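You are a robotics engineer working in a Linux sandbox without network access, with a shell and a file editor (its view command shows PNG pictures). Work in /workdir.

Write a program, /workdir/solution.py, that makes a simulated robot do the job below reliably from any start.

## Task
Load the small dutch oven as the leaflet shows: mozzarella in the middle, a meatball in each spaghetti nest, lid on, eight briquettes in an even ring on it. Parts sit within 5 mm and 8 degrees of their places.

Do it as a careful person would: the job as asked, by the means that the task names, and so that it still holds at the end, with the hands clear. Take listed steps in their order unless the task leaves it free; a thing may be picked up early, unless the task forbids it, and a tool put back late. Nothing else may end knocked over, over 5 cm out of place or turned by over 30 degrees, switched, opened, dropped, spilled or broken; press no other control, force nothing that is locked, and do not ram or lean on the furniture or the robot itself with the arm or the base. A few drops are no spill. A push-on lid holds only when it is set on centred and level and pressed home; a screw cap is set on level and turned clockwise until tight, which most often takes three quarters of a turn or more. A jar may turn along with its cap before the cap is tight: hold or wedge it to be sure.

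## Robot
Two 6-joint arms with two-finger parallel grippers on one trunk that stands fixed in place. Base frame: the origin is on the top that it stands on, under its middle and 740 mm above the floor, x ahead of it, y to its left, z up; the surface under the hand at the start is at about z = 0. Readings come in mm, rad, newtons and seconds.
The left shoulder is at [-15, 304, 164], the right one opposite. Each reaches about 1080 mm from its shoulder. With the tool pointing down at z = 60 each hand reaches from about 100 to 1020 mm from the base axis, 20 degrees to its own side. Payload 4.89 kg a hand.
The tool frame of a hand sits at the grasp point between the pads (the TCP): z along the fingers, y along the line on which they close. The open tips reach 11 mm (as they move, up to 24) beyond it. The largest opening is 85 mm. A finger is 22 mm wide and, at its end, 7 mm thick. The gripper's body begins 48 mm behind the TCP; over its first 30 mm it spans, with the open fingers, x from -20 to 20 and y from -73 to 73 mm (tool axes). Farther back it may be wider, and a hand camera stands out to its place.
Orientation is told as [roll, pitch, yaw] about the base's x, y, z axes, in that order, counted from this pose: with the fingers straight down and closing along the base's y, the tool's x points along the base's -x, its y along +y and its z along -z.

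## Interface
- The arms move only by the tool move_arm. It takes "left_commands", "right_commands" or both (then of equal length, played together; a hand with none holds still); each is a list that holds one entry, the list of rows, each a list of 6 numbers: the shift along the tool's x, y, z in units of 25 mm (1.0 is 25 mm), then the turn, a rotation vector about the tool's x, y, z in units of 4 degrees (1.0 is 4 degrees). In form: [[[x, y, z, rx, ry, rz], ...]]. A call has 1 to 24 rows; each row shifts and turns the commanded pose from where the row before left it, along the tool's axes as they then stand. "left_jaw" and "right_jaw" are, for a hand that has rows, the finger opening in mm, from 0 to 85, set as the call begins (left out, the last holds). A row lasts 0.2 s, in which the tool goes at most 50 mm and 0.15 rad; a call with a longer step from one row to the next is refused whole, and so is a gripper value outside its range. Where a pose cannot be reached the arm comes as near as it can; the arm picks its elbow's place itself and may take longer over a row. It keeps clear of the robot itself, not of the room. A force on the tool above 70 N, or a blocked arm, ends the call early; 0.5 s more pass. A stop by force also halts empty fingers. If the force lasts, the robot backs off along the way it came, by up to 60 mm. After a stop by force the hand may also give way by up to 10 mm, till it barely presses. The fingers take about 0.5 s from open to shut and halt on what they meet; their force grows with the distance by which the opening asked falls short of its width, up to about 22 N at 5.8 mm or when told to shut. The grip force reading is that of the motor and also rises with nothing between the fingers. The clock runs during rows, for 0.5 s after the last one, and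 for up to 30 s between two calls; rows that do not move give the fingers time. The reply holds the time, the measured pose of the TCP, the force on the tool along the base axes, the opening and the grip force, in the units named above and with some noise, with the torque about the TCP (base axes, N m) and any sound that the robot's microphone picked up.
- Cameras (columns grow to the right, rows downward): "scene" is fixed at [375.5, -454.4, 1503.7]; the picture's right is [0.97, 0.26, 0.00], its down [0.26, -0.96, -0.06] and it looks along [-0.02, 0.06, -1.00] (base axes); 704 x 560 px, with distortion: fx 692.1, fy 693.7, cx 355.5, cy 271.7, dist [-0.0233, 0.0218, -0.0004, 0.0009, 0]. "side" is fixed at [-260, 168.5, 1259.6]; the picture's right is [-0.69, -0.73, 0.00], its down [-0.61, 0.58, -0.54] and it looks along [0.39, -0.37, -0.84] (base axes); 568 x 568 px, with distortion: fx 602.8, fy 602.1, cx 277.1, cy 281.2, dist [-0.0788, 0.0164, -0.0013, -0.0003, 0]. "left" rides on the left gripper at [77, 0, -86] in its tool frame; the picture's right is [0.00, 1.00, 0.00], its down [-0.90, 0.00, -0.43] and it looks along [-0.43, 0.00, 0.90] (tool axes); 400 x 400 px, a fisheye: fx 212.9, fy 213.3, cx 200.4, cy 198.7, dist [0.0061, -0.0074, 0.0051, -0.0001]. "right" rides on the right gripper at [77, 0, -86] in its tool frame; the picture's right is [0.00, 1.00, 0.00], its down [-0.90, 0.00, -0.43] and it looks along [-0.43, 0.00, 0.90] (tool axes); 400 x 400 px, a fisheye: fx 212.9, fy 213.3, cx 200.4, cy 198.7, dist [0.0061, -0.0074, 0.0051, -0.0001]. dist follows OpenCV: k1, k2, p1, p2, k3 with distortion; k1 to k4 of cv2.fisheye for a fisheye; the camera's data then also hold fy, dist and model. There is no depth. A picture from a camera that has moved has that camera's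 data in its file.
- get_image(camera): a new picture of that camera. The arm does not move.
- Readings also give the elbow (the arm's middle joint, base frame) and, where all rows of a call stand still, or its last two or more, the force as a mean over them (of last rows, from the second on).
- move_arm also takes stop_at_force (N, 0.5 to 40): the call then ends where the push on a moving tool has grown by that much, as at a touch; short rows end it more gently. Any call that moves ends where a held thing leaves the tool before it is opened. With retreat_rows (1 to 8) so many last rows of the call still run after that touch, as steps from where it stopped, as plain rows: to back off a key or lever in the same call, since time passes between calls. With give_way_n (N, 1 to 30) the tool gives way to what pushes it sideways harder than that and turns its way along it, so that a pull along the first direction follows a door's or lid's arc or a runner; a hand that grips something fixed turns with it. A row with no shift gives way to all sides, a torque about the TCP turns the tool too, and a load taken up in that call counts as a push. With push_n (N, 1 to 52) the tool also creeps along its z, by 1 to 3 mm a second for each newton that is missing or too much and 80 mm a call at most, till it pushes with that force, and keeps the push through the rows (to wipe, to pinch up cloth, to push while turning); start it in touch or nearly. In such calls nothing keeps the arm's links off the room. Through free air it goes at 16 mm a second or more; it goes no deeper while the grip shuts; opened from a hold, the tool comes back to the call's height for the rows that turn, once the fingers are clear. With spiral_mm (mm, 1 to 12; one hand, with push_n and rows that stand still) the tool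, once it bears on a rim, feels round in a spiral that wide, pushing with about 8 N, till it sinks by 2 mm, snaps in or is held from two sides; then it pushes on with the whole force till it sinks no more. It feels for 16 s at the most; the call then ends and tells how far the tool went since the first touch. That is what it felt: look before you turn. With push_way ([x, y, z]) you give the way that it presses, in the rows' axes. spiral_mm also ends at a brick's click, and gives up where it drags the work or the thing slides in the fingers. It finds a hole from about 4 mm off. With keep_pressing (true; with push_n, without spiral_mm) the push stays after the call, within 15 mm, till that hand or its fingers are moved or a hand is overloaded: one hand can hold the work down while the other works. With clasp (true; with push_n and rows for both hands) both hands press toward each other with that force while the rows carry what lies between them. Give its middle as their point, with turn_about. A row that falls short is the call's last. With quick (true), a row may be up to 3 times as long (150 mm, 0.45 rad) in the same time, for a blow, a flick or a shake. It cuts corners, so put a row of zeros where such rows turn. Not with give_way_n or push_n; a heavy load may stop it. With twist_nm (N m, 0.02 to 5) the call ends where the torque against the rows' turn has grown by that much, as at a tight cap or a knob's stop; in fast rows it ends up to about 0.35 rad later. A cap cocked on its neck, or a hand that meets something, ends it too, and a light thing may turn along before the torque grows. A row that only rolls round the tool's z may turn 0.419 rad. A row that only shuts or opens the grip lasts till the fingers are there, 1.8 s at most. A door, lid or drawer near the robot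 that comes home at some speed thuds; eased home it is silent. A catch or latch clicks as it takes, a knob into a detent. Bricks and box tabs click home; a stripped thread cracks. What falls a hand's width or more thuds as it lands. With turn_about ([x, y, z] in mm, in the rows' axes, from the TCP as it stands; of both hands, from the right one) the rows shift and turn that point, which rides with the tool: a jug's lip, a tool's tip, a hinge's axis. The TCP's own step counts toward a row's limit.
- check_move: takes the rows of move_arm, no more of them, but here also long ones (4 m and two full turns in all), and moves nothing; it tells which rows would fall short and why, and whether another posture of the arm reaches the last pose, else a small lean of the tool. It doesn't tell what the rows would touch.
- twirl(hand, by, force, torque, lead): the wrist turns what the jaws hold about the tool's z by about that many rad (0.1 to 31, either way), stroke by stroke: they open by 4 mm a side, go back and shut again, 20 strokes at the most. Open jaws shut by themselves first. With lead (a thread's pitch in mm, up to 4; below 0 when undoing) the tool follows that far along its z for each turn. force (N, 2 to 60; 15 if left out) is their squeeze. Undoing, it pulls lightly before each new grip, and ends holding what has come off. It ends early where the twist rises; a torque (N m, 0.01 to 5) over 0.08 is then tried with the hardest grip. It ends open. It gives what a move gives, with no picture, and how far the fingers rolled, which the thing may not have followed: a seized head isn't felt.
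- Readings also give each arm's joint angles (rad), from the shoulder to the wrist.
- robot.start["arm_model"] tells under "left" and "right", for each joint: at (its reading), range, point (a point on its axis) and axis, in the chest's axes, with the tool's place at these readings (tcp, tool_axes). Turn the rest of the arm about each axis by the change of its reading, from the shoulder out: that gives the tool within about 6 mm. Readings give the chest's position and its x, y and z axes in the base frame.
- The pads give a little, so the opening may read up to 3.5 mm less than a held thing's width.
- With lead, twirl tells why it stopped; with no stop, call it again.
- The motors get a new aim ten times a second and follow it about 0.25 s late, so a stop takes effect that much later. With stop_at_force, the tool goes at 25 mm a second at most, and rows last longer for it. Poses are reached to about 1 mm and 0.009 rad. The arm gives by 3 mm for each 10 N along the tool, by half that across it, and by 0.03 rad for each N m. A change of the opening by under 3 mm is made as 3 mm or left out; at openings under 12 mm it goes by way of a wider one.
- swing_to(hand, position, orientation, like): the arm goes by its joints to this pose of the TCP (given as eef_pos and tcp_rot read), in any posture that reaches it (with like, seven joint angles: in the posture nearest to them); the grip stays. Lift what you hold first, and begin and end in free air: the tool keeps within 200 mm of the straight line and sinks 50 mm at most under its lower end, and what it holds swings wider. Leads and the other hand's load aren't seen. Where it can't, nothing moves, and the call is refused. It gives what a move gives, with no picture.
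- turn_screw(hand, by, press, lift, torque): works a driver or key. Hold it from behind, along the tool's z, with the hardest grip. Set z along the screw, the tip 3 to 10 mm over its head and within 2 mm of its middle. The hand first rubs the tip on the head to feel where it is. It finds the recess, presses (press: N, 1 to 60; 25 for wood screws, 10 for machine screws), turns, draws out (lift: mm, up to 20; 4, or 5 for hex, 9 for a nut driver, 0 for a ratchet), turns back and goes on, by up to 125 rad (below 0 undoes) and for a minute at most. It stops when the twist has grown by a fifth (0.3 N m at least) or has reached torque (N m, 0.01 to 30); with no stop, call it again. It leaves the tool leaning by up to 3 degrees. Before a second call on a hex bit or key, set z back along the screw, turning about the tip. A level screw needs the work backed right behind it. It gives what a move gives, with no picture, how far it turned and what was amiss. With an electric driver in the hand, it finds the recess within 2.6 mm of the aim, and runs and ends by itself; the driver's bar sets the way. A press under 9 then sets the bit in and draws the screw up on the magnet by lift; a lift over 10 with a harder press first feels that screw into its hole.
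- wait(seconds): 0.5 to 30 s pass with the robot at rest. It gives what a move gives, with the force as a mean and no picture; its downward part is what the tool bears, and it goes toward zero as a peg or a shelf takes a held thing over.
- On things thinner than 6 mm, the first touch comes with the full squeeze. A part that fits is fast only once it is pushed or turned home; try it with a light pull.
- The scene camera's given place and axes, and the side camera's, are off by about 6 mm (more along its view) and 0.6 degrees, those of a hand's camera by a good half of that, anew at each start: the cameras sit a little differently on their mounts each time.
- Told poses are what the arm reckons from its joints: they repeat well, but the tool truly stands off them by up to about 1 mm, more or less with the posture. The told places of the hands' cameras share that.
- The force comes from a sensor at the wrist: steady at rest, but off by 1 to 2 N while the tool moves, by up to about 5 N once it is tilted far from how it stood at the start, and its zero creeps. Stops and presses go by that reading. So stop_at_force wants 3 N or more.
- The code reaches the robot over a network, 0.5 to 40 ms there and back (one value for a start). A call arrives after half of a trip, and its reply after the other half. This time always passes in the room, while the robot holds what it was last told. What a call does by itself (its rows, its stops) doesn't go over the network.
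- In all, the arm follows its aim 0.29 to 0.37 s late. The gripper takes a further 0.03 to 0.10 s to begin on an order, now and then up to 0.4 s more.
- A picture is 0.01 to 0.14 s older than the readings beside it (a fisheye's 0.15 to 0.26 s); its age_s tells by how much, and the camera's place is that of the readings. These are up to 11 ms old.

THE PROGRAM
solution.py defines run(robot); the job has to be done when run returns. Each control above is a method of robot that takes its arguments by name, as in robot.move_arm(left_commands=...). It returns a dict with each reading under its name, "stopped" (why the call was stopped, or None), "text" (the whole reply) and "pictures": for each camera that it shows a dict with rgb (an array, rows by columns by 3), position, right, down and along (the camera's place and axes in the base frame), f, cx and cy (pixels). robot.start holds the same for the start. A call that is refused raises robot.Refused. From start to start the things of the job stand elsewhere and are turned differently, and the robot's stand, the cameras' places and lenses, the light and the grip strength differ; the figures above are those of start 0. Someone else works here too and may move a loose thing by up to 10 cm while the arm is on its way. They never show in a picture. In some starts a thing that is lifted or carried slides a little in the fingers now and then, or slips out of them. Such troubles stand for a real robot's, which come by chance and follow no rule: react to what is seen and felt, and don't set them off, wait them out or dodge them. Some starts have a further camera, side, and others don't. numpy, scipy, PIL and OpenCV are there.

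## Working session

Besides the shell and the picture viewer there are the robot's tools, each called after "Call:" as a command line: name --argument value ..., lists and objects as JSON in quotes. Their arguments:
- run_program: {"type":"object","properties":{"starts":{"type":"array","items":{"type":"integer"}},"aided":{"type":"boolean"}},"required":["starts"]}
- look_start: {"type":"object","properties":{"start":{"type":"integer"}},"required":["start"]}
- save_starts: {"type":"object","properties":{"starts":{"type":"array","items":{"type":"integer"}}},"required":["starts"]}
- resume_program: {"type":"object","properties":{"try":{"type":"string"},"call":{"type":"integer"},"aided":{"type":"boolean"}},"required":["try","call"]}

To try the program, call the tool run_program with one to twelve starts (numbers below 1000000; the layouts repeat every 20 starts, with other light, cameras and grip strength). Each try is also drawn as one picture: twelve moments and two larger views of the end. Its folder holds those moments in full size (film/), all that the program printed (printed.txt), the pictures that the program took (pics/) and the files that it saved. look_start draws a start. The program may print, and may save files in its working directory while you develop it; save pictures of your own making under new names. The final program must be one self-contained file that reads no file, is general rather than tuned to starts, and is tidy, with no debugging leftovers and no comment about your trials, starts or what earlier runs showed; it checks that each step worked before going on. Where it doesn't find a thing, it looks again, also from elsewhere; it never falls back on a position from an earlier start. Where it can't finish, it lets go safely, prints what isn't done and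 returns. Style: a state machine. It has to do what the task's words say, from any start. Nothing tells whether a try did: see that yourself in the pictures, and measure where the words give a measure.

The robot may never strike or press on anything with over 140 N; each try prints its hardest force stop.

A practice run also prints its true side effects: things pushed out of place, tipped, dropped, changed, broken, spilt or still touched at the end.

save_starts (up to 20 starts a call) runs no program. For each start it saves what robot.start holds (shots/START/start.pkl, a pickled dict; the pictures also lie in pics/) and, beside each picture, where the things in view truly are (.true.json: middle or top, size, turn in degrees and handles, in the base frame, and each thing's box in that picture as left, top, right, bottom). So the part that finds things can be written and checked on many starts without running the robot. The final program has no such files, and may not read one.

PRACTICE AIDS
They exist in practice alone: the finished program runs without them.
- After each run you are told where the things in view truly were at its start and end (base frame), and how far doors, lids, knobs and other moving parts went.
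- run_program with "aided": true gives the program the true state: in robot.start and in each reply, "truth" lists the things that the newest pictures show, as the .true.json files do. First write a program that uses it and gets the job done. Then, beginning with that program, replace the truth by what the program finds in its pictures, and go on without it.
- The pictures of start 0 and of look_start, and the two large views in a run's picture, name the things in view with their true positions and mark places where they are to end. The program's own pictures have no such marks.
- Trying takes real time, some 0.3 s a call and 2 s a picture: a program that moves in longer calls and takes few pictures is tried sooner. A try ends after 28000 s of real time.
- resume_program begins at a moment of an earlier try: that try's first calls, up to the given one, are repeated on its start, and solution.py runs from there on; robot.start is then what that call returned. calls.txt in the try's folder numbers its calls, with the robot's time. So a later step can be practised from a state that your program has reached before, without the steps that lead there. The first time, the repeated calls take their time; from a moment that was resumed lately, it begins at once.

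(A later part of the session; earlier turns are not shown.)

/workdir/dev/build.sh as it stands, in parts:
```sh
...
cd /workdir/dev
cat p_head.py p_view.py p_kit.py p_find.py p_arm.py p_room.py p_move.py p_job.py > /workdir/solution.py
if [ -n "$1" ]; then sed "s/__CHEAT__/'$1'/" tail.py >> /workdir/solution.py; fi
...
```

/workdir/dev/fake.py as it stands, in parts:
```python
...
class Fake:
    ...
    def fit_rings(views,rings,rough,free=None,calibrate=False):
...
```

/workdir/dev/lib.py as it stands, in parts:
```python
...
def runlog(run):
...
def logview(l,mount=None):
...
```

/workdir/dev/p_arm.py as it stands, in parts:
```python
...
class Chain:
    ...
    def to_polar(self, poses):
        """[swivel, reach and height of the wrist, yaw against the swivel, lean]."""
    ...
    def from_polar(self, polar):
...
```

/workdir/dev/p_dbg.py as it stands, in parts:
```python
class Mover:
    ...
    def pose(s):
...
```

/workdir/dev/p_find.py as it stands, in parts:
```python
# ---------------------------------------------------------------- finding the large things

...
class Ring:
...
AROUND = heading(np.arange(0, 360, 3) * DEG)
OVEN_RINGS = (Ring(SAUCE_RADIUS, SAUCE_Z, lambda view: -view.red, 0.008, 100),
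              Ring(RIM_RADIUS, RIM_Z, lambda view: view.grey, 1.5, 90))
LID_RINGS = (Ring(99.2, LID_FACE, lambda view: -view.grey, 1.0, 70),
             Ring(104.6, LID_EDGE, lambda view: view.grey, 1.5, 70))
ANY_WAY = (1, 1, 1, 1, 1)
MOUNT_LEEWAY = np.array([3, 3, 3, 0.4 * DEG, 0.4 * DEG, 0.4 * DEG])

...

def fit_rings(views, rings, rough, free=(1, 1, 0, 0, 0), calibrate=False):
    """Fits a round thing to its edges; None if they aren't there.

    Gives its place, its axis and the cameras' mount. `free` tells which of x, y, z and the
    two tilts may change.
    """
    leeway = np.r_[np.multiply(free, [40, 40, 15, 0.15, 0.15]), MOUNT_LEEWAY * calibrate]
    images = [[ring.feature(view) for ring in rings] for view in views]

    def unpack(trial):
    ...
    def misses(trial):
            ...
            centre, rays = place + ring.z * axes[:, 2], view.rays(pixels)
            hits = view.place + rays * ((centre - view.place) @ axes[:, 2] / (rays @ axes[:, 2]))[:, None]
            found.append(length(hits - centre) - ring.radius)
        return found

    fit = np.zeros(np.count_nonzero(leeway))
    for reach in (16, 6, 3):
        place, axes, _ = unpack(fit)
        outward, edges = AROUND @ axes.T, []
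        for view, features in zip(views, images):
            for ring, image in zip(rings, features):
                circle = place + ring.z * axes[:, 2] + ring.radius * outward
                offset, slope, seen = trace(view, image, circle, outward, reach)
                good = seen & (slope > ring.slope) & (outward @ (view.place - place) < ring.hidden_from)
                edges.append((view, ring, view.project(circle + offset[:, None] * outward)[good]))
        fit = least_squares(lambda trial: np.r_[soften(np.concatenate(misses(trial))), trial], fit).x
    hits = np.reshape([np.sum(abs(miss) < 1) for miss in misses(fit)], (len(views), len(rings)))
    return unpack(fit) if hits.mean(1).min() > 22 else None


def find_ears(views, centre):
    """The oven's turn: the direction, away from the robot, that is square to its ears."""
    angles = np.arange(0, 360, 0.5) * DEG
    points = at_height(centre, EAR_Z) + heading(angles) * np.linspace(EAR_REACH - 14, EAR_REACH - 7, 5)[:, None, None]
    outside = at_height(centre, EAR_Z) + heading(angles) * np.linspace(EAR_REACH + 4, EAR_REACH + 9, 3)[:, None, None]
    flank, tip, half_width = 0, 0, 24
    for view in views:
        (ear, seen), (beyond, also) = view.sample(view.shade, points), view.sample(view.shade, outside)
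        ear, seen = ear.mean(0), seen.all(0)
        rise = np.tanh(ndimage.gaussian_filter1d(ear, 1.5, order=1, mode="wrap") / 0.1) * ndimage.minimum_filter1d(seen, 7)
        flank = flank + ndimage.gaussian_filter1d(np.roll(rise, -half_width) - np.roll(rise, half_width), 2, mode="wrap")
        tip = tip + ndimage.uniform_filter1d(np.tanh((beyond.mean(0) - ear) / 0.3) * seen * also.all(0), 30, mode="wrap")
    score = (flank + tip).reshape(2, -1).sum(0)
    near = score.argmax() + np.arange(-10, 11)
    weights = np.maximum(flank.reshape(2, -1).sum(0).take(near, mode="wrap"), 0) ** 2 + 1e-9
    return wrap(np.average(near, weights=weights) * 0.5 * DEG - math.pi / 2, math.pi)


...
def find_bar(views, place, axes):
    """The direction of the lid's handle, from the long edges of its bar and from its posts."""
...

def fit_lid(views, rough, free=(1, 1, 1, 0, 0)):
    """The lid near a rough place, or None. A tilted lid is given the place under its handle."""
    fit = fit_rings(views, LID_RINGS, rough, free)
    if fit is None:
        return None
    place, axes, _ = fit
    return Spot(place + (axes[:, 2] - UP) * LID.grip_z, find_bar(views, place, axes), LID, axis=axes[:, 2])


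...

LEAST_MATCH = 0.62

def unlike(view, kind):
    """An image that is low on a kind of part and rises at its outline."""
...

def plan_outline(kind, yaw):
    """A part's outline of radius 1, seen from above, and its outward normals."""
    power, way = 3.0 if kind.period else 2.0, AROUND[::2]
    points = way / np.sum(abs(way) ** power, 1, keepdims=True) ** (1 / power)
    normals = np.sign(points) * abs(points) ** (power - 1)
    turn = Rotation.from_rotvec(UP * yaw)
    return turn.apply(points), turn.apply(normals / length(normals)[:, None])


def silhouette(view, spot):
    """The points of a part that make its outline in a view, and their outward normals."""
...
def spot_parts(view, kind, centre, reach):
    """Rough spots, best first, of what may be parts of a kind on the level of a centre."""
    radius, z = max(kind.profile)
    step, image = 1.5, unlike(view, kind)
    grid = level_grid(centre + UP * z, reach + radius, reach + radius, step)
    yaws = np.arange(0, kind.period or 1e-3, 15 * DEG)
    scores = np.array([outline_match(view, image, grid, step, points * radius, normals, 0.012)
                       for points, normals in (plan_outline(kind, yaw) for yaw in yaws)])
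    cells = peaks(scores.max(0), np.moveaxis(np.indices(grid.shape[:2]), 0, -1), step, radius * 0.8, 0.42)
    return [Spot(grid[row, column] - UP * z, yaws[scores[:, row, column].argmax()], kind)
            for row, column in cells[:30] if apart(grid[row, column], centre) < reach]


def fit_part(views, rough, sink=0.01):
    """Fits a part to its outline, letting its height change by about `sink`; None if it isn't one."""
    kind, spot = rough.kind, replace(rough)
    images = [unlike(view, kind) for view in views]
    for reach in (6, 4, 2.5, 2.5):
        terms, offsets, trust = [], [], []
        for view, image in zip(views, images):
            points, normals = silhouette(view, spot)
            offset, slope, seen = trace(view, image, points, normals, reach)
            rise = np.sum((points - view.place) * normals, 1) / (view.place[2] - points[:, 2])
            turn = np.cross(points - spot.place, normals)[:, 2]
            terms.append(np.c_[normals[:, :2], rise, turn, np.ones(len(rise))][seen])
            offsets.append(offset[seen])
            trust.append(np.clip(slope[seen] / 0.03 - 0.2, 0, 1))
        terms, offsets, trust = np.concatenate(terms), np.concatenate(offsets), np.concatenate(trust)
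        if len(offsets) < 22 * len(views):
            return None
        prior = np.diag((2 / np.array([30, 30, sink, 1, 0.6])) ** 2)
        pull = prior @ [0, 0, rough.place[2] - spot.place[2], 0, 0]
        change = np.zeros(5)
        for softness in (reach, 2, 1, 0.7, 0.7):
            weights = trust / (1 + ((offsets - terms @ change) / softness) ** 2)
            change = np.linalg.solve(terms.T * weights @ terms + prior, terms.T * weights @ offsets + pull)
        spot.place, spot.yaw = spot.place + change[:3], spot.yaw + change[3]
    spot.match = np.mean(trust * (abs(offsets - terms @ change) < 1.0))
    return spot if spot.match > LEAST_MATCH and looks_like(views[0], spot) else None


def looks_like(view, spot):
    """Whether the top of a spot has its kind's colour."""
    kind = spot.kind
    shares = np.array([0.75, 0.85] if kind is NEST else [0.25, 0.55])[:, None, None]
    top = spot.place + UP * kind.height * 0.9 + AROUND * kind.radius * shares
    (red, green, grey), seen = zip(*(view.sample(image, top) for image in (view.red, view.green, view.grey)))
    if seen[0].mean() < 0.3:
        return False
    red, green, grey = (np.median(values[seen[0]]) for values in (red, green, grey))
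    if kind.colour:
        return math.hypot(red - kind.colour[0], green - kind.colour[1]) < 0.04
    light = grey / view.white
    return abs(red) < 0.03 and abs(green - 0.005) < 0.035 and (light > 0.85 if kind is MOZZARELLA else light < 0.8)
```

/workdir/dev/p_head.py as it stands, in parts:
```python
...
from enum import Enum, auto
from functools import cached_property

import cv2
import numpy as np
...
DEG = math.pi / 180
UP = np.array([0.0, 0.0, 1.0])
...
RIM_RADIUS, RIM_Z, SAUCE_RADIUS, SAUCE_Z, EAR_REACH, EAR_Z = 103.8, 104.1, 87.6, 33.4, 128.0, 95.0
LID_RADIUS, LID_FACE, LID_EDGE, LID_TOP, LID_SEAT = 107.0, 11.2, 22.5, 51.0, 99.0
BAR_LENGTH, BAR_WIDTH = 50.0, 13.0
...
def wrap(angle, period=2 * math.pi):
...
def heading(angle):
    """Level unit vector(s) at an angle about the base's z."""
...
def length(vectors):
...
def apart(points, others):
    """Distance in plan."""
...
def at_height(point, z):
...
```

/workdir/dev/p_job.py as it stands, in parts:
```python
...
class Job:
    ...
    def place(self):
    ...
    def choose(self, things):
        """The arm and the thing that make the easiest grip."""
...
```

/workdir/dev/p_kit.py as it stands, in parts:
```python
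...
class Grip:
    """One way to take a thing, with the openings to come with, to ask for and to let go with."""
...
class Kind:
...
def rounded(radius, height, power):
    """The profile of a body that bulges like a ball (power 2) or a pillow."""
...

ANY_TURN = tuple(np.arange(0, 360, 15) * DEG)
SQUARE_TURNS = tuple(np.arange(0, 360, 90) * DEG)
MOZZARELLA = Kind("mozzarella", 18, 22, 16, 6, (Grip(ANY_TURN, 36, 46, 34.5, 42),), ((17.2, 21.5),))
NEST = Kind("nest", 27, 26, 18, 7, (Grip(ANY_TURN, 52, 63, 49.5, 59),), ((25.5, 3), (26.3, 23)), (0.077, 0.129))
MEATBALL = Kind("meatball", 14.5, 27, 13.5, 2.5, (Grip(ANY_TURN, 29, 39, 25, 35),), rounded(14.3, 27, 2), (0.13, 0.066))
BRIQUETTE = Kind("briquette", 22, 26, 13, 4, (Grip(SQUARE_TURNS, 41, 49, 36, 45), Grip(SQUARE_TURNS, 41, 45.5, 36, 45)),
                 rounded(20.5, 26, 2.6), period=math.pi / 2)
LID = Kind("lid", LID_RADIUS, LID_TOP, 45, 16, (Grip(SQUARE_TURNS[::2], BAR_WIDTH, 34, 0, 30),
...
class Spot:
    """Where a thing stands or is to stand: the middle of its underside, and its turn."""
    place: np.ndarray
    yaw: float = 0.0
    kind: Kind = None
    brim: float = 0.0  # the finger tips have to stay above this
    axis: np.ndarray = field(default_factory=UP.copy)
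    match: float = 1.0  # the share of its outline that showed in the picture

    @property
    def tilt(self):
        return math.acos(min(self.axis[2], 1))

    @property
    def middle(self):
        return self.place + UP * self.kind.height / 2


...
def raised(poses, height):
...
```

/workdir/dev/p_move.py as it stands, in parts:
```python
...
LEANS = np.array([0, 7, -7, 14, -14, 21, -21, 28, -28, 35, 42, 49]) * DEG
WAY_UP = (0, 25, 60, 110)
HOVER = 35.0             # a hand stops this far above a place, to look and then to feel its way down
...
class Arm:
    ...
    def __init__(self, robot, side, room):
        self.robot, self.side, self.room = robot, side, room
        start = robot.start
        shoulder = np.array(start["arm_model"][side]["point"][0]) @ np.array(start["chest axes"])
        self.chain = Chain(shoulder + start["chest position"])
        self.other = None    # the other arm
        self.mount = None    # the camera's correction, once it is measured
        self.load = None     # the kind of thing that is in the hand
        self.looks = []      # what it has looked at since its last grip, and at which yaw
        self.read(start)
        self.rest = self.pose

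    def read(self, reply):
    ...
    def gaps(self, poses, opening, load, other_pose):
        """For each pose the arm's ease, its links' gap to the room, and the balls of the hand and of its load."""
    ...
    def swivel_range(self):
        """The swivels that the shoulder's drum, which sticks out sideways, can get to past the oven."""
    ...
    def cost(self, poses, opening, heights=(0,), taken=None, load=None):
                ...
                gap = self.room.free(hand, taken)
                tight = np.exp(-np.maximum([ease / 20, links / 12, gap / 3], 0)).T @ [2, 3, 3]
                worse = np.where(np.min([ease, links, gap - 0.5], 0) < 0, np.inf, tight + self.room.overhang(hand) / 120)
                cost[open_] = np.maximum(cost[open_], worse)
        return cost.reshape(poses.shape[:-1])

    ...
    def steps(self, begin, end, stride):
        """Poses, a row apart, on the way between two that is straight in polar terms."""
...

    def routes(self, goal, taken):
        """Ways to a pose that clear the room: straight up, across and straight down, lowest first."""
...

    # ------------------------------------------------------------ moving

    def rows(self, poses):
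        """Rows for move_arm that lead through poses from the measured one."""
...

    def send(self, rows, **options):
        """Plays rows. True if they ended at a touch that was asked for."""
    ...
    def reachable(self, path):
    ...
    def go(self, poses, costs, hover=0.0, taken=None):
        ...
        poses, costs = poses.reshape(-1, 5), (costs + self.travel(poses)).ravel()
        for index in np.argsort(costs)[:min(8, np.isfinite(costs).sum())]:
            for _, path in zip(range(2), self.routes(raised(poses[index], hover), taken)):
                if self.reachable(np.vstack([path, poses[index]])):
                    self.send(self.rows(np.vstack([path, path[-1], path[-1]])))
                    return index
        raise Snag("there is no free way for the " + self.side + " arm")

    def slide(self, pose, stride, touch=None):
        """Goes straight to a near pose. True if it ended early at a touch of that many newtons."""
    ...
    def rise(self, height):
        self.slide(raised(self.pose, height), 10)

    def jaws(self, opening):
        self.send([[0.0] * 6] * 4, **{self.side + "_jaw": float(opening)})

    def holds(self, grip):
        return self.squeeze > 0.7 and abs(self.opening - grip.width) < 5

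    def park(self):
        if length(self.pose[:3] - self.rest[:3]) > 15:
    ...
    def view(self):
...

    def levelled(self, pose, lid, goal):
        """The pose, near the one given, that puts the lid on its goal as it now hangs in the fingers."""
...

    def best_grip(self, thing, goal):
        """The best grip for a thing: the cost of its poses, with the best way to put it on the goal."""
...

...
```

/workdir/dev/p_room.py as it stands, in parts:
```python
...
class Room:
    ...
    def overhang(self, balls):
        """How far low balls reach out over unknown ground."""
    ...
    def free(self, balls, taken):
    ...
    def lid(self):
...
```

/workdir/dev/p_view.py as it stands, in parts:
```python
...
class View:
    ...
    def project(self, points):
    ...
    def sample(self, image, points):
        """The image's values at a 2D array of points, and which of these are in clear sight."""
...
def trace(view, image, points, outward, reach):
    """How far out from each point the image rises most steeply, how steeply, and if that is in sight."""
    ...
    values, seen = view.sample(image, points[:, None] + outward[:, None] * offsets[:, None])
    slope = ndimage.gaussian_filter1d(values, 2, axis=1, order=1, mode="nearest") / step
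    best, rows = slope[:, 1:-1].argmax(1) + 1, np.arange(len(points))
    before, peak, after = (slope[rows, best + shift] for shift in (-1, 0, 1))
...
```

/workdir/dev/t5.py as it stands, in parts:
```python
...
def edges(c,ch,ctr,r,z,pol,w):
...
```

View /workdir/pics/a.png

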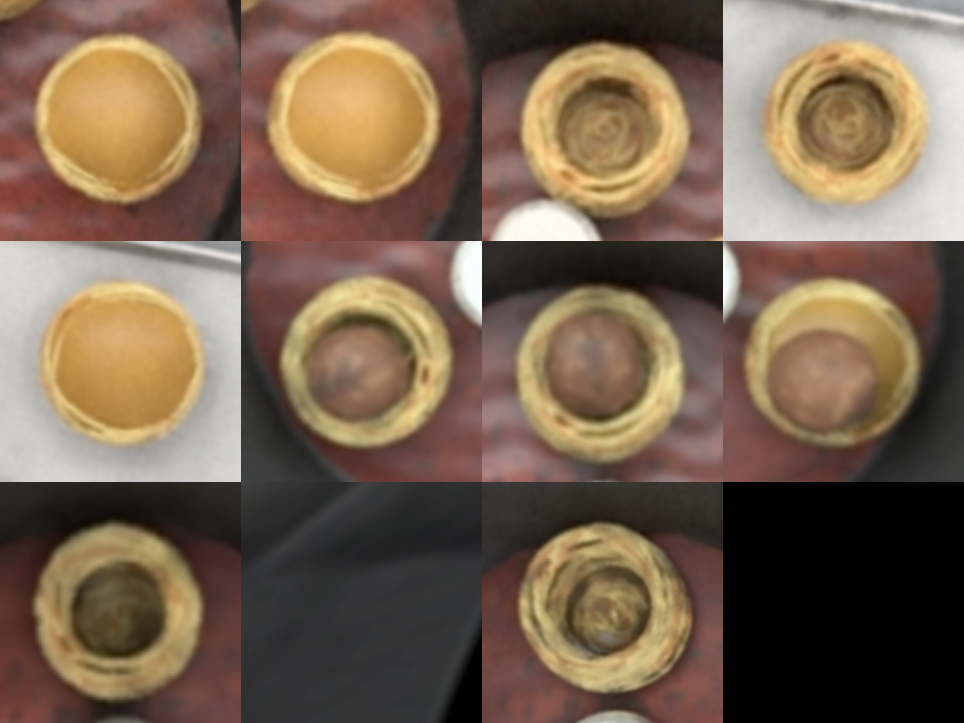

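```bash
cd /workdir/dev && cat > t38.py <<'E'
from lib import *
np.set_printoptions(precision=1, suppress=True, linewidth=200)
KN={'mozz':MOZZARELLA,'nest':NEST,'meat':MEATBALL,'briq':BRIQUETTE}
D={}
for run in sys.argv[1:]:
    for l in runlog(run):
        if l['mount'] is None or l['state'] not in('approach','pick','inspect'): continue
        v=logview(l); ims={}
        for t in l['truth']:
            k=next((k for n,k in KN.items() if n in t['name']),None); c=np.array(t['centre'])
            if k is None or t['tilt']>3 or length(c-v.place)>260 or c[2]>100: continue
            inpot=c[2]>36
            if inpot and (k is MEATBALL or apart(c,v.place)>90 or any('lid' in x['name'] and x['centre'][2]>100 for x in l['truth'])): continue
            s=Spot(at_height(c,SAUCE_Z if inpot else 4),t['yaw']*DEG,k)
            if k not in ims: ims[k]=unlike(v,k)
            pts,n=silhouette(v,s); off,sl,seen=trace(v,ims[k],pts,n,3.5); ok=seen&(sl>0.03)
            if ok.mean()<0.7: continue
            rise=np.sum((pts-v.place)*n,1)/(v.place[2]-pts[:,2]); r=np.sum((pts-s.place)*n,1)
            if k.period: r=r/np.sum(plan_outline(k,s.yaw)[0]*n,1)
            D.setdefault((k.name,inpot),[]).append(np.c_[rise,r+off+(pts[:,2]-s.middle[2])*rise,off][ok])
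bins=np.arange(-.75,.8,.1); mid=(bins[1:]+bins[:-1])/2; print('rise      ',mid)
for key,d in sorted(D.items()):
    n=len(d); d=np.concatenate(d); b=np.digitize(d[:,0],bins)-1
    print(key,n); print('   support',np.array([np.median(d[b==i,1]) if (b==i).sum()>30 else 0 for i in range(len(mid))])); print('   resid  ',np.array([np.median(d[b==i,2]) if (b==i).sum()>30 else 0 for i in range(len(mid))]))
pickle.dump(D,open('/tmp/sil.pkl','wb'))
E
python t38.py 012_start0 012_start5 012_start9 012_start13 012_start17
```

```text
rise       [-0.7 -0.6 -0.5 -0.4 -0.3 -0.2 -0.1 -0.   0.1  0.2  0.3  0.4  0.5  0.6  0.7]
('briquette', np.False_) 126
   support [24.9 24.2 23.7 23.8 22.5 21.5 21.4 21.2 21.4 20.9 21.7 22.3 22.7 22.9 24. ]
   resid   [ 1.3  1.1  1.3  1.9  1.2  0.5  0.7  0.7  0.8  0.   0.4  0.4  0.3 -0.1  0.5]
('meatball', np.False_) 187
   support [18.3 17.6 16.8 16.3 16.  15.2 14.7 14.6 14.2 14.3 14.5 14.5 14.7 15.4 16.3]
   resid   [ 1.2  1.2  0.9  1.1  1.   0.7  0.3  0.3 -0.2 -0.2 -0.3 -0.8 -1.1 -1.  -0.9]
('mozzarella', np.False_) 12
   support [ 0.   0.   0.   0.  14.9 16.8 16.4 16.9 17.1 18.4 19.6  0.  20.7  0.   0. ]
   resid   [ 0.   0.   0.   0.   1.1  1.7  0.3 -0.2 -1.1 -1.  -0.7  0.  -1.7  0.   0. ]
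('mozzarella', np.True_) 59
   support [ 0.   0.   0.   0.   0.  17.7 17.4 17.9 18.3 18.9 19.7 20.4 21.5  0.   0. ]
   resid   [ 0.   0.   0.   0.   0.   2.4  1.3  0.7  0.1 -0.3 -0.6 -1.1 -1.1  0.   0. ]
('nest', np.False_) 80
   support [33.2  0.  30.  29.3 28.5 27.2 26.8 26.2 26.9 26.6 27.6 28.6 29.7 31.1 32.1]
   resid   [ 0.7  0.  -0.4 -0.1  0.1 -0.3  0.3 -0.1 -0.7 -1.4 -1.7 -1.6 -1.6 -1.2 -1.1]
('nest', np.True_) 105
   support [ 0.   0.   0.   0.   0.  28.8 28.3 27.3 27.3 27.8 28.8 29.4  0.  32.5  0. ]
   resid   [ 0.   0.   0.   0.   0.   1.4  1.7  1.1 -0.  -0.5 -0.5 -0.8  0.   0.3  0. ]
```

```bash
cd /workdir/dev && python - <<'E'
s=open('p_kit.py').read()
s=s.replace("((17.2, 21.5),))","((16.9, 13), (17.4, 19.2)))").replace("((25.5, 3), (26.3, 23))","((25.4, 2.5), (26.5, 13), (24.8, 23.5))").replace("rounded(14.3, 27, 2)","rounded(14.5, 24, 2)").replace("rounded(20.5, 26, 2.6)","rounded(21.2, 24, 2.6)")
open('p_kit.py','w').write(s)
E
cat > t39.py <<'E'
from lib import *
np.set_printoptions(precision=2, suppress=True, linewidth=200)
def fitb(view,rough,valley,along,sig,grow=0):
    spot=replace(rough)
    for reach in (6,4,2.5,2.5):
        pts,n=silhouette(view,spot); pts=pts+n*grow
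        step=0.25; offs=np.arange(-reach-3,reach+3.01,step)
        val,seen=view.sample(-view.shade,pts[:,None]+n[:,None]*offs[:,None]); seen=seen.all(1)
        if along: val=ndimage.gaussian_filter1d(val,along,axis=0,mode='wrap')
        r=(ndimage.gaussian_filter1d(val,sig/step,axis=1,order=1,mode='nearest')/step-valley*ndimage.gaussian_filter1d(val,sig/step,axis=1,order=2,mode='nearest')/step**2)[:,12:-12]
        off=offs[12:-12][r.argmax(1)]; slope=r.max(1)
        turn=np.cross(pts-spot.place,n)[:,2]
        terms=np.c_[n[:,:2],turn,np.ones(len(n))][seen]; off=off[seen]; trust=np.clip(slope[seen]/0.03-0.2,0,1)
        prior=np.diag((2/np.array([30,30,1,0.6]))**2); ch=np.zeros(4)
        for soft in (reach,2,1,.7,.7):
            w=trust/(1+((off-terms@ch)/soft)**2); ch=np.linalg.solve(terms.T*w@terms+prior,terms.T*w@off)
        spot.place=spot.place+[*ch[:2],0]; spot.yaw+=ch[2]
    spot.match=np.mean(trust*(abs(off-terms@ch)<1)); return spot,ch[3]
data=[]; rng=np.random.default_rng(0)
for run in sys.argv[1:]:
    for l in runlog(run):
        if l['state']!='inspect': continue
        b=[t for t in l['truth'] or [] if 'briq' in t['name'] and 121<t['centre'][2]<125]
        if not b: continue
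        v=logview(l); lid=[t for t in l['truth'] if 'lid' in t['name']][0]; f=fit_rings([v],LID_RINGS,at_height(lid['centre'],99))
        if f is None: print('no lid',run,len(b)); continue
        bias=at_height(f[0]-lid['centre'],0); c=at_height(f[0],110.2)
        neg=[c+heading(np.array(a*DEG))*rng.uniform(50,76) for a in range(0,360,45)]; neg=[p for p in neg if all(apart(p,t['centre'])>42 for t in b)]
        data.append((run,v,b,bias,c,neg))
for valley,along,sig in ((0,0,.5),(0,1.2,.8),(1,1.2,.8),(2,1.2,.8),(2,1.2,1.2),(4,1.2,1.2),(2,0,1.2),(2,2,1.2)):
    E=[];N=[]
    for run,v,b,bias,c,neg in data:
        for t in b:
            P=at_height(t['centre'],110.2)+bias; out=(P-c)/length(P-c)
            s,g=fitb(v,Spot(P+[*rng.normal(0,1.5,2),0],t['yaw']*DEG+rng.normal(0,.07),BRIQUETTE),valley,along,sig)
            E.append([(s.place-P)@out,np.cross(out,s.place-P)[2],wrap(s.yaw-t['yaw']*DEG,np.pi/2)/DEG,g,s.match])
        N+=[fitb(v,Spot(p,rng.uniform(0,2),BRIQUETTE),valley,along,sig)[0].match for p in neg]
    E=np.array(E); print(valley,along,sig,'mean',E.mean(0),'sd',E.std(0),'max',abs(E[:,:3]).max(0),'minq %.2f'%E[:,4].min(),'neg %.2f'%max(N),len(E))
E
python t39.py 012_start13 012_start17
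```

```text
0 0 0.5 mean [ 1.08  0.54 -0.28 -0.38  0.76] sd [0.83 0.83 2.43 0.25 0.16] max [ 3.39  3.57 10.12] minq 0.45 neg 0.39 90
0 1.2 0.8 mean [ 1.12  0.64 -0.3  -0.44  0.82] sd [0.83 0.9  2.37 0.26 0.16] max [3.33 4.38 7.36] minq 0.53 neg 0.41 90
1 1.2 0.8 mean [ 1.1   0.47 -0.19  0.12  0.85] sd [0.82 0.75 2.64 0.3  0.15] max [3.15 2.69 6.04] minq 0.53 neg 0.40 90
2 1.2 0.8 mean [ 1.05  0.43 -0.02  0.36  0.86] sd [0.77 0.68 2.7  0.28 0.14] max [2.88 2.25 8.88] minq 0.47 neg 0.41 90
2 1.2 1.2 mean [1.18 0.48 0.05 0.34 0.86] sd [0.82 0.71 2.5  0.3  0.15] max [3.06 2.35 7.16] minq 0.50 neg 0.38 90
4 1.2 1.2 mean [1.17 0.44 0.18 0.54 0.85] sd [0.79 0.66 2.7  0.3  0.15] max [2.93 2.03 6.52] minq 0.43 neg 0.40 90
2 0 1.2 mean [1.24 0.45 0.24 0.29 0.78] sd [0.82 0.68 2.55 0.3  0.16] max [3.09 2.1  6.85] minq 0.42 neg 0.34 90
2 2 1.2 mean [ 1.17  0.47 -0.02  0.35  0.89] sd [0.82 0.73 2.32 0.31 0.14] max [3.19 2.49 6.85] minq 0.53 neg 0.49 90
```

```bash
cd /workdir/dev && cat > t40.py <<'E'
from lib import *
np.set_printoptions(precision=1, suppress=True, linewidth=220)
per={}
for run in sys.argv[1:]:
    for l in runlog(run):
        if l['mount'] is None or l['state'] not in('approach',): continue
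        v=None
        for t in l['truth']:
            c=np.array(t['centre'])
            if 'briq' not in t['name'] or c[2]>30 or apart(c,l['pose'])>130: continue
            v=v or logview(l)
            if apart(c,v.place)>75 or v.place[2]>260: continue
            s=fit_part([v],Spot(at_height(c,4),t['yaw']*DEG,BRIQUETTE))
            if s is None: continue
            e=wrap(s.yaw-t['yaw']*DEG,np.pi/2)/DEG; s.yaw=t['yaw']*DEG
            pts,n=silhouette(v,s); off,sl,seen=trace(v,v.shade,pts,n,3.5)
            if seen.all(): per.setdefault((run,tuple(c)),[]).append(np.r_[e,off])
A=np.array([np.mean(v,0) for v in per.values()]); print(len(A),'yaw err',A[:,0])
print('mean',A[:,1:].mean(0)); print('sd  ',A[:,1:].std(0))
E
python t40.py 012_start13 012_start17 012_start0 012_start5 012_start9
```

```text
17 yaw err [-0.4 -0.2  0.2 -0.1  0.2 -0.6 -0.1  0.2  0.5 -0.1  0.  -0.3  0.5  0.1 -0.3  0.1 -0. ]
mean [ 0.1  0.1  0.1  0.1  0.   0.1  0.  -0.  -0.  -0.1  0.   0.1  0.1  0.2  0.2  0.2  0.2  0.1  0.1  0.1  0.   0.   0.   0.  -0.  -0.1 -0.   0.   0.1  0.1  0.1  0.1  0.1  0.1  0.1  0.2  0.1  0.1  0.1  0.   0.   0.1  0.1
  0.1  0.1  0.   0.1  0.  -0.  -0.  -0.   0.   0.1  0.1  0.   0.1  0.1  0.2  0.2  0.1]
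sd   [0.1 0.1 0.1 0.1 0.1 0.1 0.1 0.1 0.1 0.1 0.1 0.1 0.1 0.1 0.1 0.2 0.2 0.1 0.1 0.1 0.1 0.1 0.1 0.1 0.1 0.1 0.1 0.1 0.1 0.1 0.1 0.1 0.1 0.1 0.1 0.1 0.1 0.1 0.1 0.1 0.1 0.1 0.1 0.1 0.1 0.1 0.1 0.1 0.1 0.1 0.1 0.1 0.1 0.1
 0.1 0.1 0.1 0.1 0.1 0.1]
```

```bash
cd /workdir/dev && cat > t41.py <<'E'
from lib import *
np.set_printoptions(precision=2, suppress=True, linewidth=200)
for run in sys.argv[1:]:
    E={}
    for l in runlog(run):
        lid=[t for t in l['truth'] or [] if 'lid' in t['name'] and t['centre'][2]==124]
        if l['state'] not in('inspect','place','measure') or not lid or l['mount'] is None: continue
        v=logview(l); P=at_height(lid[0]['centre'],99)
        r=[fit_rings([v],R,P+[1,1,0]) for R in (LID_RINGS,LID_RINGS[1:])]
        E.setdefault((l['cam'],l['state']),[]).append(np.concatenate([(f[0]-P)[:2] if f else [np.nan]*2 for f in r]))
    for k,e in E.items(): e=np.array(e); print(run,k,len(e),'fail',np.isnan(e).sum(0)[::2],'mean',np.nanmean(e,0),'sd',np.nanstd(e,0))
E
python t41.py 012_start13 012_start17 012_start5 012_start0 2>/dev/null
```

```text
012_start13 ('right', 'inspect') 11 fail [0 0] mean [-1.62 -0.03 -1.61 -0.17] sd [0.42 0.24 0.42 0.27]
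012_start13 ('right', 'place') 9 fail [2 2] mean [-1.71  0.7  -2.02  0.67] sd [0.87 0.49 1.4  0.78]
012_start13 ('right', 'measure') 2 fail [0 0] mean [-1.85  0.33 -1.87  0.32] sd [0.46 0.13 0.45 0.19]
012_start17 ('right', 'inspect') 17 fail [0 0] mean [0.47 0.42 0.72 0.35] sd [0.45 0.54 0.51 0.44]
012_start17 ('right', 'place') 4 fail [2 2] mean [-0.18  0.33 -0.46 -0.26] sd [1.02 0.05 1.01 0.06]
012_start17 ('right', 'measure') 4 fail [0 0] mean [0.82 0.39 1.04 0.31] sd [0.35 0.33 0.52 0.29]
012_start17 ('left', 'inspect') 5 fail [0 0] mean [-0.95  2.76 -0.66  2.97] sd [0.55 0.33 0.65 0.31]
012_start17 ('left', 'measure') 2 fail [0 0] mean [-0.78  2.67 -0.47  2.83] sd [0.84 0.95 1.1  0.94]
012_start5 ('right', 'inspect') 8 fail [0 0] mean [-0.53 -0.89 -0.14 -0.93] sd [0.23 0.28 0.28 0.26]
012_start0 ('right', 'inspect') 7 fail [0 0] mean [-1.73 -0.27 -0.92 -0.29] sd [0.42 0.54 0.52 0.49]
```

```bash
cd /workdir/dev && cat > t42.py <<'E'
from lib import *
import inspect, lib
np.set_printoptions(precision=2, suppress=True, linewidth=200)
src=open('p_find.py').read(); a=src.index('def fit_rings'); b=src.index('def find_ears')
f=src[a:b].replace("outward, edges = AROUND @ axes.T, []","outward, edges, vis = AROUND @ axes.T, [], []").replace("                edges.append(","                vis.append(np.sum(seen & (outward @ (view.place - place) < ring.hidden_from)))\n                edges.append(").replace("return unpack(fit) if hits.mean(1).min() > 22 else None","return unpack(fit),hits[0],np.array(vis)")
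exec(f.replace('def fit_rings','def fr'))
rng=np.random.default_rng(0); S={}
for run in sys.argv[1:]:
    for i,l in enumerate(runlog(run)):
        if l['state'] not in('inspect','place','measure') or l['mount'] is None or apart(l['pose'],l['oven'][0])>120: continue
        lid=[t for t in l['truth'] or [] if 'lid' in t['name'] and t['centre'][2]>100]
        if lid and lid[0]['centre'][2]!=124: continue
        v=logview(l); R,P=(LID_RINGS,at_height(l['oven'][0],99)) if lid else (OVEN_RINGS,l['oven'][0])
        f,h,vis=fr([v],R,P); S.setdefault((l['state'],bool(lid),1),[]).append([h.sum(),h.sum()/vis.sum(),apart(f[0],P)])
        if h.sum()<50 or apart(f[0],P)>2.5: print(run,i,l['state'],bool(lid),h,vis,(f[0]-P)[:2])
        Q=P+heading(np.array(rng.uniform(0,7)))*rng.uniform(30,100); f,h,vis=fr([v],R,Q)
        if apart(f[0],P)>4: S.setdefault((l['state'],bool(lid),0),[]).append([h.sum(),h.sum()/max(vis.sum(),1),apart(f[0],Q)])
for k,e in sorted(S.items()): e=np.array(e); print(k,len(e),'min',e.min(0),'med',np.median(e,0),'max',e.max(0))
E
python t42.py 012_start13 012_start17 012_start5 012_start0 012_start9
```

```text
012_start13 24 place False [15 28] [65 28] [ 0.46 -0.21]
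012_start13 84 place True [25 11] [30 21] [-0.45  0.41]
012_start13 87 place True [27 17] [30 21] [ 0.07 -0.52]
012_start17 60 inspect True [120 101] [120 120] [-1.97 -1.69]
012_start17 63 place True [14  6] [14 12] [-1.04 -1.54]
012_start17 64 measure True [102  82] [120 117] [-2.1  -1.77]
012_start17 66 place True [14  6] [14 12] [0.47 1.18]
012_start17 98 inspect True [93 93] [120 116] [-1.02  2.73]
012_start17 101 inspect True [110  93] [120 120] [ 1.73 -2.23]
012_start17 103 inspect True [97 93] [120 117] [-2.49  1.72]
012_start17 104 measure True [ 95 100] [120 120] [-2.74  1.01]
012_start17 105 measure True [46 73] [93 91] [1.68 1.89]
012_start17 114 inspect True [110  95] [120 118] [ 2.02 -3.05]
012_start17 115 measure True [88 71] [120 120] [ 2.41 -2.71]
012_start5 20 place False [18 25] [66 29] [0.46 0.15]
012_start5 23 place False [25 24] [69 31] [0.65 0.22]
012_start0 22 place False [70 44] [111  82] [-0.33  2.54]
012_start0 47 inspect True [97 89] [120 120] [-3.67 -0.73]
012_start0 50 inspect True [87 82] [120 120] [-4.82 -0.82]
012_start0 53 inspect True [89 53] [120 120] [-4.42  0.4 ]
012_start0 56 inspect True [95 80] [120 120] [-3.79  0.45]
012_start0 58 inspect True [58 61] [92 92] [-4.71 -0.14]
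012_start0 61 inspect True [97 73] [120 120] [-4.27  0.64]
012_start0 63 inspect True [87 54] [120 120] [-4.61  0.24]
('inspect', False, 0) 60 min [10.    0.05  0.79] med [22.5   0.12  5.8 ] max [59.    0.27 18.37]
('inspect', False, 1) 60 min [85.    0.38  0.04] med [144.     0.64   0.66] max [164.     0.72   1.93]
('inspect', True, 0) 48 min [9.   0.04 1.37] med [25.5   0.13  6.04] max [42.    0.21 17.49]
('inspect', True, 1) 48 min [101.     0.54   0.18] med [196.     0.82   1.6 ] max [221.     0.92   4.88]
('measure', False, 0) 3 min [19.    0.09  2.17] med [22.    0.09  2.58] max [24.    0.11  6.38]
('measure', False, 1) 3 min [87.    0.37  0.43] med [116.     0.52   0.61] max [126.     0.54   0.88]
('measure', True, 0) 8 min [14.    0.07  1.56] med [18.5   0.1   8.81] max [25.    0.16 11.39]
('measure', True, 1) 8 min [119.     0.65   0.61] med [177.     0.79   1.87] max [206.     0.86   3.63]
('place', False, 0) 38 min [0. 0. 0.] med [15.    0.1   7.53] max [45.    0.28 30.16]
('place', False, 1) 39 min [43.    0.44  0.16] med [101.     0.57   1.05] max [140.     0.74   2.56]
('place', True, 0) 13 min [0. 0. 0.] med [13.    0.15 10.56] max [31.    0.6  28.91]
('place', True, 1) 13 min [20.    0.51  0.36] med [73.    0.64  0.81] max [103.     0.86   1.86]
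```

```bash
cd /workdir/dev && mkdir -p ../dev_bak2 && cp p_*.py tail.py ../dev_bak2/ && python - <<'E'
def sub(f,*pairs):
    s=open(f).read()
    for a,b in zip(pairs[::2],pairs[1::2]):
        assert s.count(a)==1,(f,a,s.count(a)); s=s.replace(a,b)
    open(f,'w').write(s)
def between(f,a,b):
    s=open(f).read(); i=s.index(a); return s[i:s.index(b,i)]
sub('p_view.py','''    slope = ndimage.gaussian_filter1d(values, 2, axis=1, order=1, mode="nearest") / step
''','''    slope = ndimage.gaussian_filter(values, (1, 2), order=(0, 1), mode=("wrap", "nearest")) / step
''')
sub('p_kit.py',between('p_kit.py','MOZZARELLA = Kind','FOOD = '),'''MOZZARELLA = Kind("mozzarella", 18, 22, 16, 6, grips(ANY_TURN, 36, 34.2), ((16.9, 13), (17.4, 19.2)))
NEST = Kind("nest", 27, 26, 18, 7, grips(ANY_TURN, 53, 47.5), ((25.4, 2.5), (26.5, 13), (24.8, 23.5)), (0.077, 0.129))
MEATBALL = Kind("meatball", 14.5, 27, 13.5, 2.5, grips(ANY_TURN, 29, 25), rounded(14.5, 24, 2), (0.13, 0.066))
BRIQUETTE = Kind("briquette", 22, 26, 13, 4, grips(SQUARE_TURNS, 40.5, 35), rounded(21.2, 24, 2.6), period=math.pi / 2)
LID = Kind("lid", LID_RADIUS, LID_TOP, 45, 16, (Grip(SQUARE_TURNS[::2], BAR_WIDTH, 34, 0, 30),
                                                Grip(SQUARE_TURNS[1::2], BAR_LENGTH, 68, 0, 64)), period=math.pi)
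''','''ANY_TURN = tuple''','''def grips(turns, width, shut):
    """The grips for a small part: one with room to spare, and one for tight places."""
    return Grip(turns, width, width + 10, shut, width + 4.5), Grip(turns, width, width + 5, shut, width + 4)


ANY_TURN = tuple''','''    match: float = 1.0  # the share of its outline that showed in the picture
''','''    match: float = 1.0  # the share of its outline that showed in the picture
''','''        return math.acos(min(self.axis[2], 1))
''','''        return math.acos(np.clip(self.axis[2], -1, 1))

    @property
    def overturned(self):
        return self.axis[2] < 0
''')
sub('p_find.py','ANY_WAY = (1, 1, 1, 1, 1)\n','',
'outward, edges = AROUND @ axes.T, []','outward, edges, in_sight = AROUND @ axes.T, [], []',
'''                good = seen & (slope > ring.slope) & (outward @ (view.place - place) < ring.hidden_from)
                edges.append((view, ring, view.project(circle + offset[:, None] * outward)[good]))
''','''                seen &= outward @ (view.place - place) < ring.hidden_from
                in_sight.append(seen.sum())
                edges.append((view, ring, view.project(circle + offset[:, None] * outward)[seen & (slope > ring.slope)]))
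''','''    hits = np.reshape([np.sum(abs(miss) < 1) for miss in misses(fit)], (len(views), len(rings)))
    return unpack(fit) if hits.mean(1).min() > 22 else None
''','''    hits, in_sight = np.reshape([[np.sum(abs(miss) < 1) for miss in misses(fit)], in_sight], (2, len(views), -1))
    shown = np.all(hits.sum(1) > np.maximum(0.32 * in_sight.sum(1), 16)) and np.all(hits >= 0.12 * in_sight)
    return unpack(fit) if shown else None
''',between('p_find.py','def fit_lid','# ------'),'''def fit_lid(views, rough):
    """The lid near a rough place, or None. It counts as level unless it fits only with a tilt;
    then it is given the place under its handle."""
    fit = fit_rings(views, LID_RINGS, rough, (1, 1, 1, 0, 0)) or fit_rings(views, LID_RINGS, rough, (1, 1, 1, 1, 1))
    if fit is None:
        return None
    place, axes, _ = fit
    place[2] = next((level for level in (0, LID_SEAT) if abs(place[2] - level) < 2), place[2])
    return Spot(place + (axes[:, 2] - UP) * LID.grip_z, find_bar(views, place, axes), LID, axis=axes[:, 2])


''',between('p_find.py','LEAST_MATCH = ','def plan_outline'),'''def on_lid(place):
    return place[2] > RIM_Z


def unlike(view, kind, place):
    """An image that is low on a kind of part and rises at its outline. A briquette is darker than
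    the table, but on the lid it shows only by the shade round its flanks."""
    if kind.colour:
        return np.hypot(view.red - kind.colour[0], view.green - kind.colour[1]) * 5
    return view.shade * (-1 if kind is MOZZARELLA or on_lid(place) else 1)


''','step, image = 1.5, unlike(view, kind)','step, image = 1.5, unlike(view, kind, centre)',
'images = [unlike(view, kind) for view in views]','images = [unlike(view, kind, rough.place) for view in views]',
between('p_find.py','    return spot if spot.match >','    kind = spot.kind\n'),'''    if spot.match < (0.42 if on_lid(spot.place) else 0.62) or not looks_like(views[0], spot):
        return None
    spot.axis = -UP if kind is NEST and shows_underside(views[0], spot) else UP
    return spot


def top_colour(view, spot, inner, outer):
    """Median red, green and grey in a ring on a part's top, between shares of its radius."""
    top = spot.place + UP * spot.kind.height * 0.9 + AROUND * spot.kind.radius * np.linspace(inner, outer, 3)[:, None, None]
    values, seen = zip(*(view.sample(image, top) for image in (view.red, view.green, view.grey)))
    return [np.median(value[seen[0]]) if seen[0].mean() > 0.3 else math.nan for value in values]


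def shows_underside(view, nest):
    """Whether a nest is bright in its middle, where it has a dark hollow if it stands upright."""
    (_, green, middle), (_, _, wall) = top_colour(view, nest, 0.1, 0.45), top_colour(view, nest, 0.75, 0.85)
    return middle > 0.8 * wall and green > 0.11


def looks_like(view, spot):
    """Whether a spot has the looks of its kind."""
''')
s=open('p_find.py').read(); i=s.index('    kind = spot.kind\n    shares')
s=s[:i]+'''    kind = spot.kind
    red, green, grey = top_colour(view, spot, *((0.75, 0.85) if kind is NEST else (0.25, 0.55)))
    if kind.colour:
        return math.hypot(red - kind.colour[0], green - kind.colour[1]) < (0.06 if kind is NEST else 0.04)
    if on_lid(spot.place):
        points, normals = silhouette(view, spot)
        shade, _ = view.sample(view.shade, np.stack([points - 6 * normals, points + normals]))
        if kind is not BRIQUETTE or np.median(shade[0] - shade[1]) < 0.07:
            return False
    light = grey / view.white
    return abs(red) < 0.03 and abs(green - 0.005) < 0.035 and (light > 0.85 if kind is MOZZARELLA else light < 0.8)


'''
open('p_find.py','w').write(s)

sub('p_move.py','WAY_UP = (0, 25, 60, 110)','WAY_UP = (0, 15, 35, 60, 85, 115)',
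'''                tight = np.exp(-np.maximum([ease / 20, links / 12, gap / 3], 0)).T @ [2, 3, 3]
                worse = np.where(np.min([ease, links, gap - 0.5], 0) < 0, np.inf, tight + self.room.overhang(hand) / 120)
''','''                tight = np.exp(-np.maximum([ease / 20, links / 12, gap / 3], -1)).T @ [2, 3, 3]
                worse = np.where(np.min([ease, links, gap + 2], 0) < 0, np.inf, tight + self.room.overhang(hand) / 120)
''',between('p_move.py','    def routes','    # ------------------------------------------------------------ moving'),'''    def detours(self, goal):
        """The corners of ways to a pose, shortest first: up, across and down, at several levels,
        and across by way of poses that are drawn at random."""
        levels = sorted({max(level, min(self.pose[2], goal[2])) for level in (0, 90, 130, 170, 210, 260, 330, 420)})
        ends = np.array([[raised(pose, max(level - pose[2], 0)) for pose in (self.pose, goal)] for level in levels])
        yield from ([self.pose, *pair, goal] for pair in ends)
        count, (least, most) = 400, self.swivel_range()
        ends = self.chain.to_polar(ends[self.dice.integers(len(ends), size=count)])
        drawn = self.dice.uniform([least, 250, 200, -2.8, -0.3], [most, 700, 620, 2.8, 0.8], (count, 2, 5))
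        vias = np.choose(self.dice.integers(3, size=drawn.shape), [ends[:, :1], ends[:, 1:], drawn])
        ways = np.concatenate([ends[:, :1], vias, ends[:, 1:]], 1)
        lengths = length(np.diff(ways, axis=1) * [500, 1, 1, 150, 150]).sum(1) + ways[:, 0, 2] + ways[:, -1, 2]
        yield from ([self.pose, *self.chain.from_polar(way), goal] for way in ways[np.argsort(lengths)])

    def routes(self, goal, taken):
        """The rows' poses of the ways to a pose that clear the room. They keep a wider margin
        away from their ends, and may lead out of a tight place but not further into it."""
        for corners in self.detours(goal):
            path = np.concatenate([self.pose[None]] + [self.steps(begin, end, 30 if self.load else 42) for begin, end
                                                       in zip(corners, corners[1:]) if length(end - begin) > 1e-6])
            aside = np.min([apart(path, end) + 150 * length(wrap(path[:, 3:] - end[3:])) for end in (self.pose, goal)], 0)
            ease, links, *balls = self.gaps(path, self.opening, self.load, self.other.pose)
            slack = np.array([ease, links, self.room.free(np.concatenate(balls, 1), taken) - np.minimum(aside - 3, 15)])
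            if np.all(slack >= np.minimum(np.maximum.accumulate(slack, 1), 0) - 1):
                yield path

''','''        for index in np.argsort(costs)[:min(8, np.isfinite(costs).sum())]:
            for _, path in zip(range(2), self.routes(raised(poses[index], hover), taken)):
                if self.reachable(np.vstack([path, poses[index]])):
                    self.send(self.rows(np.vstack([path, path[-1], path[-1]])))
''','''        best = np.argsort(costs)[:min(8, np.isfinite(costs).sum())]
        for index in best:
            for path in islice(self.routes(raised(poses[index], hover), taken), 0, 24 // len(best)):
                if self.reachable(np.vstack([path, poses[index]])):
                    self.send(self.rows(np.vstack([path[1:], path[-1], path[-1]])))
''','''        self.read(start)
''','''        self.dice = np.random.default_rng(0)
        self.read(start)
''',between('p_move.py','    def levelled','    def best_grip'),'',
'''        self.slide(raised(self.pose, height), 10)
''','''        self.slide(raised(self.pose, height), 10)

    def clear_off(self):
        """Rises clear of small parts, and of the oven's rim if that is near."""
        near = apart(self.pose, self.room.oven.place) < RIM_RADIUS + 70
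        height = max(min(HOVER + 10, 250 - self.pose[2]), (RIM_Z + 55) * near - self.pose[2])
        if height > 0:
            self.rise(height)
''')
sub('p_head.py','from functools import cached_property\n','from functools import cached_property\nfrom itertools import islice\n')
E
grep -n "match" p_*.py | grep -v outline_match
```

```text
p_find.py:259:    spot.match = np.mean(trust * (abs(offsets - terms @ change) < 1.0))
p_find.py:260:    if spot.match < (0.42 if on_lid(spot.place) else 0.62) or not looks_like(views[0], spot):
p_kit.py:56:    match: float = 1.0  # the share of its outline that showed in the picture
```

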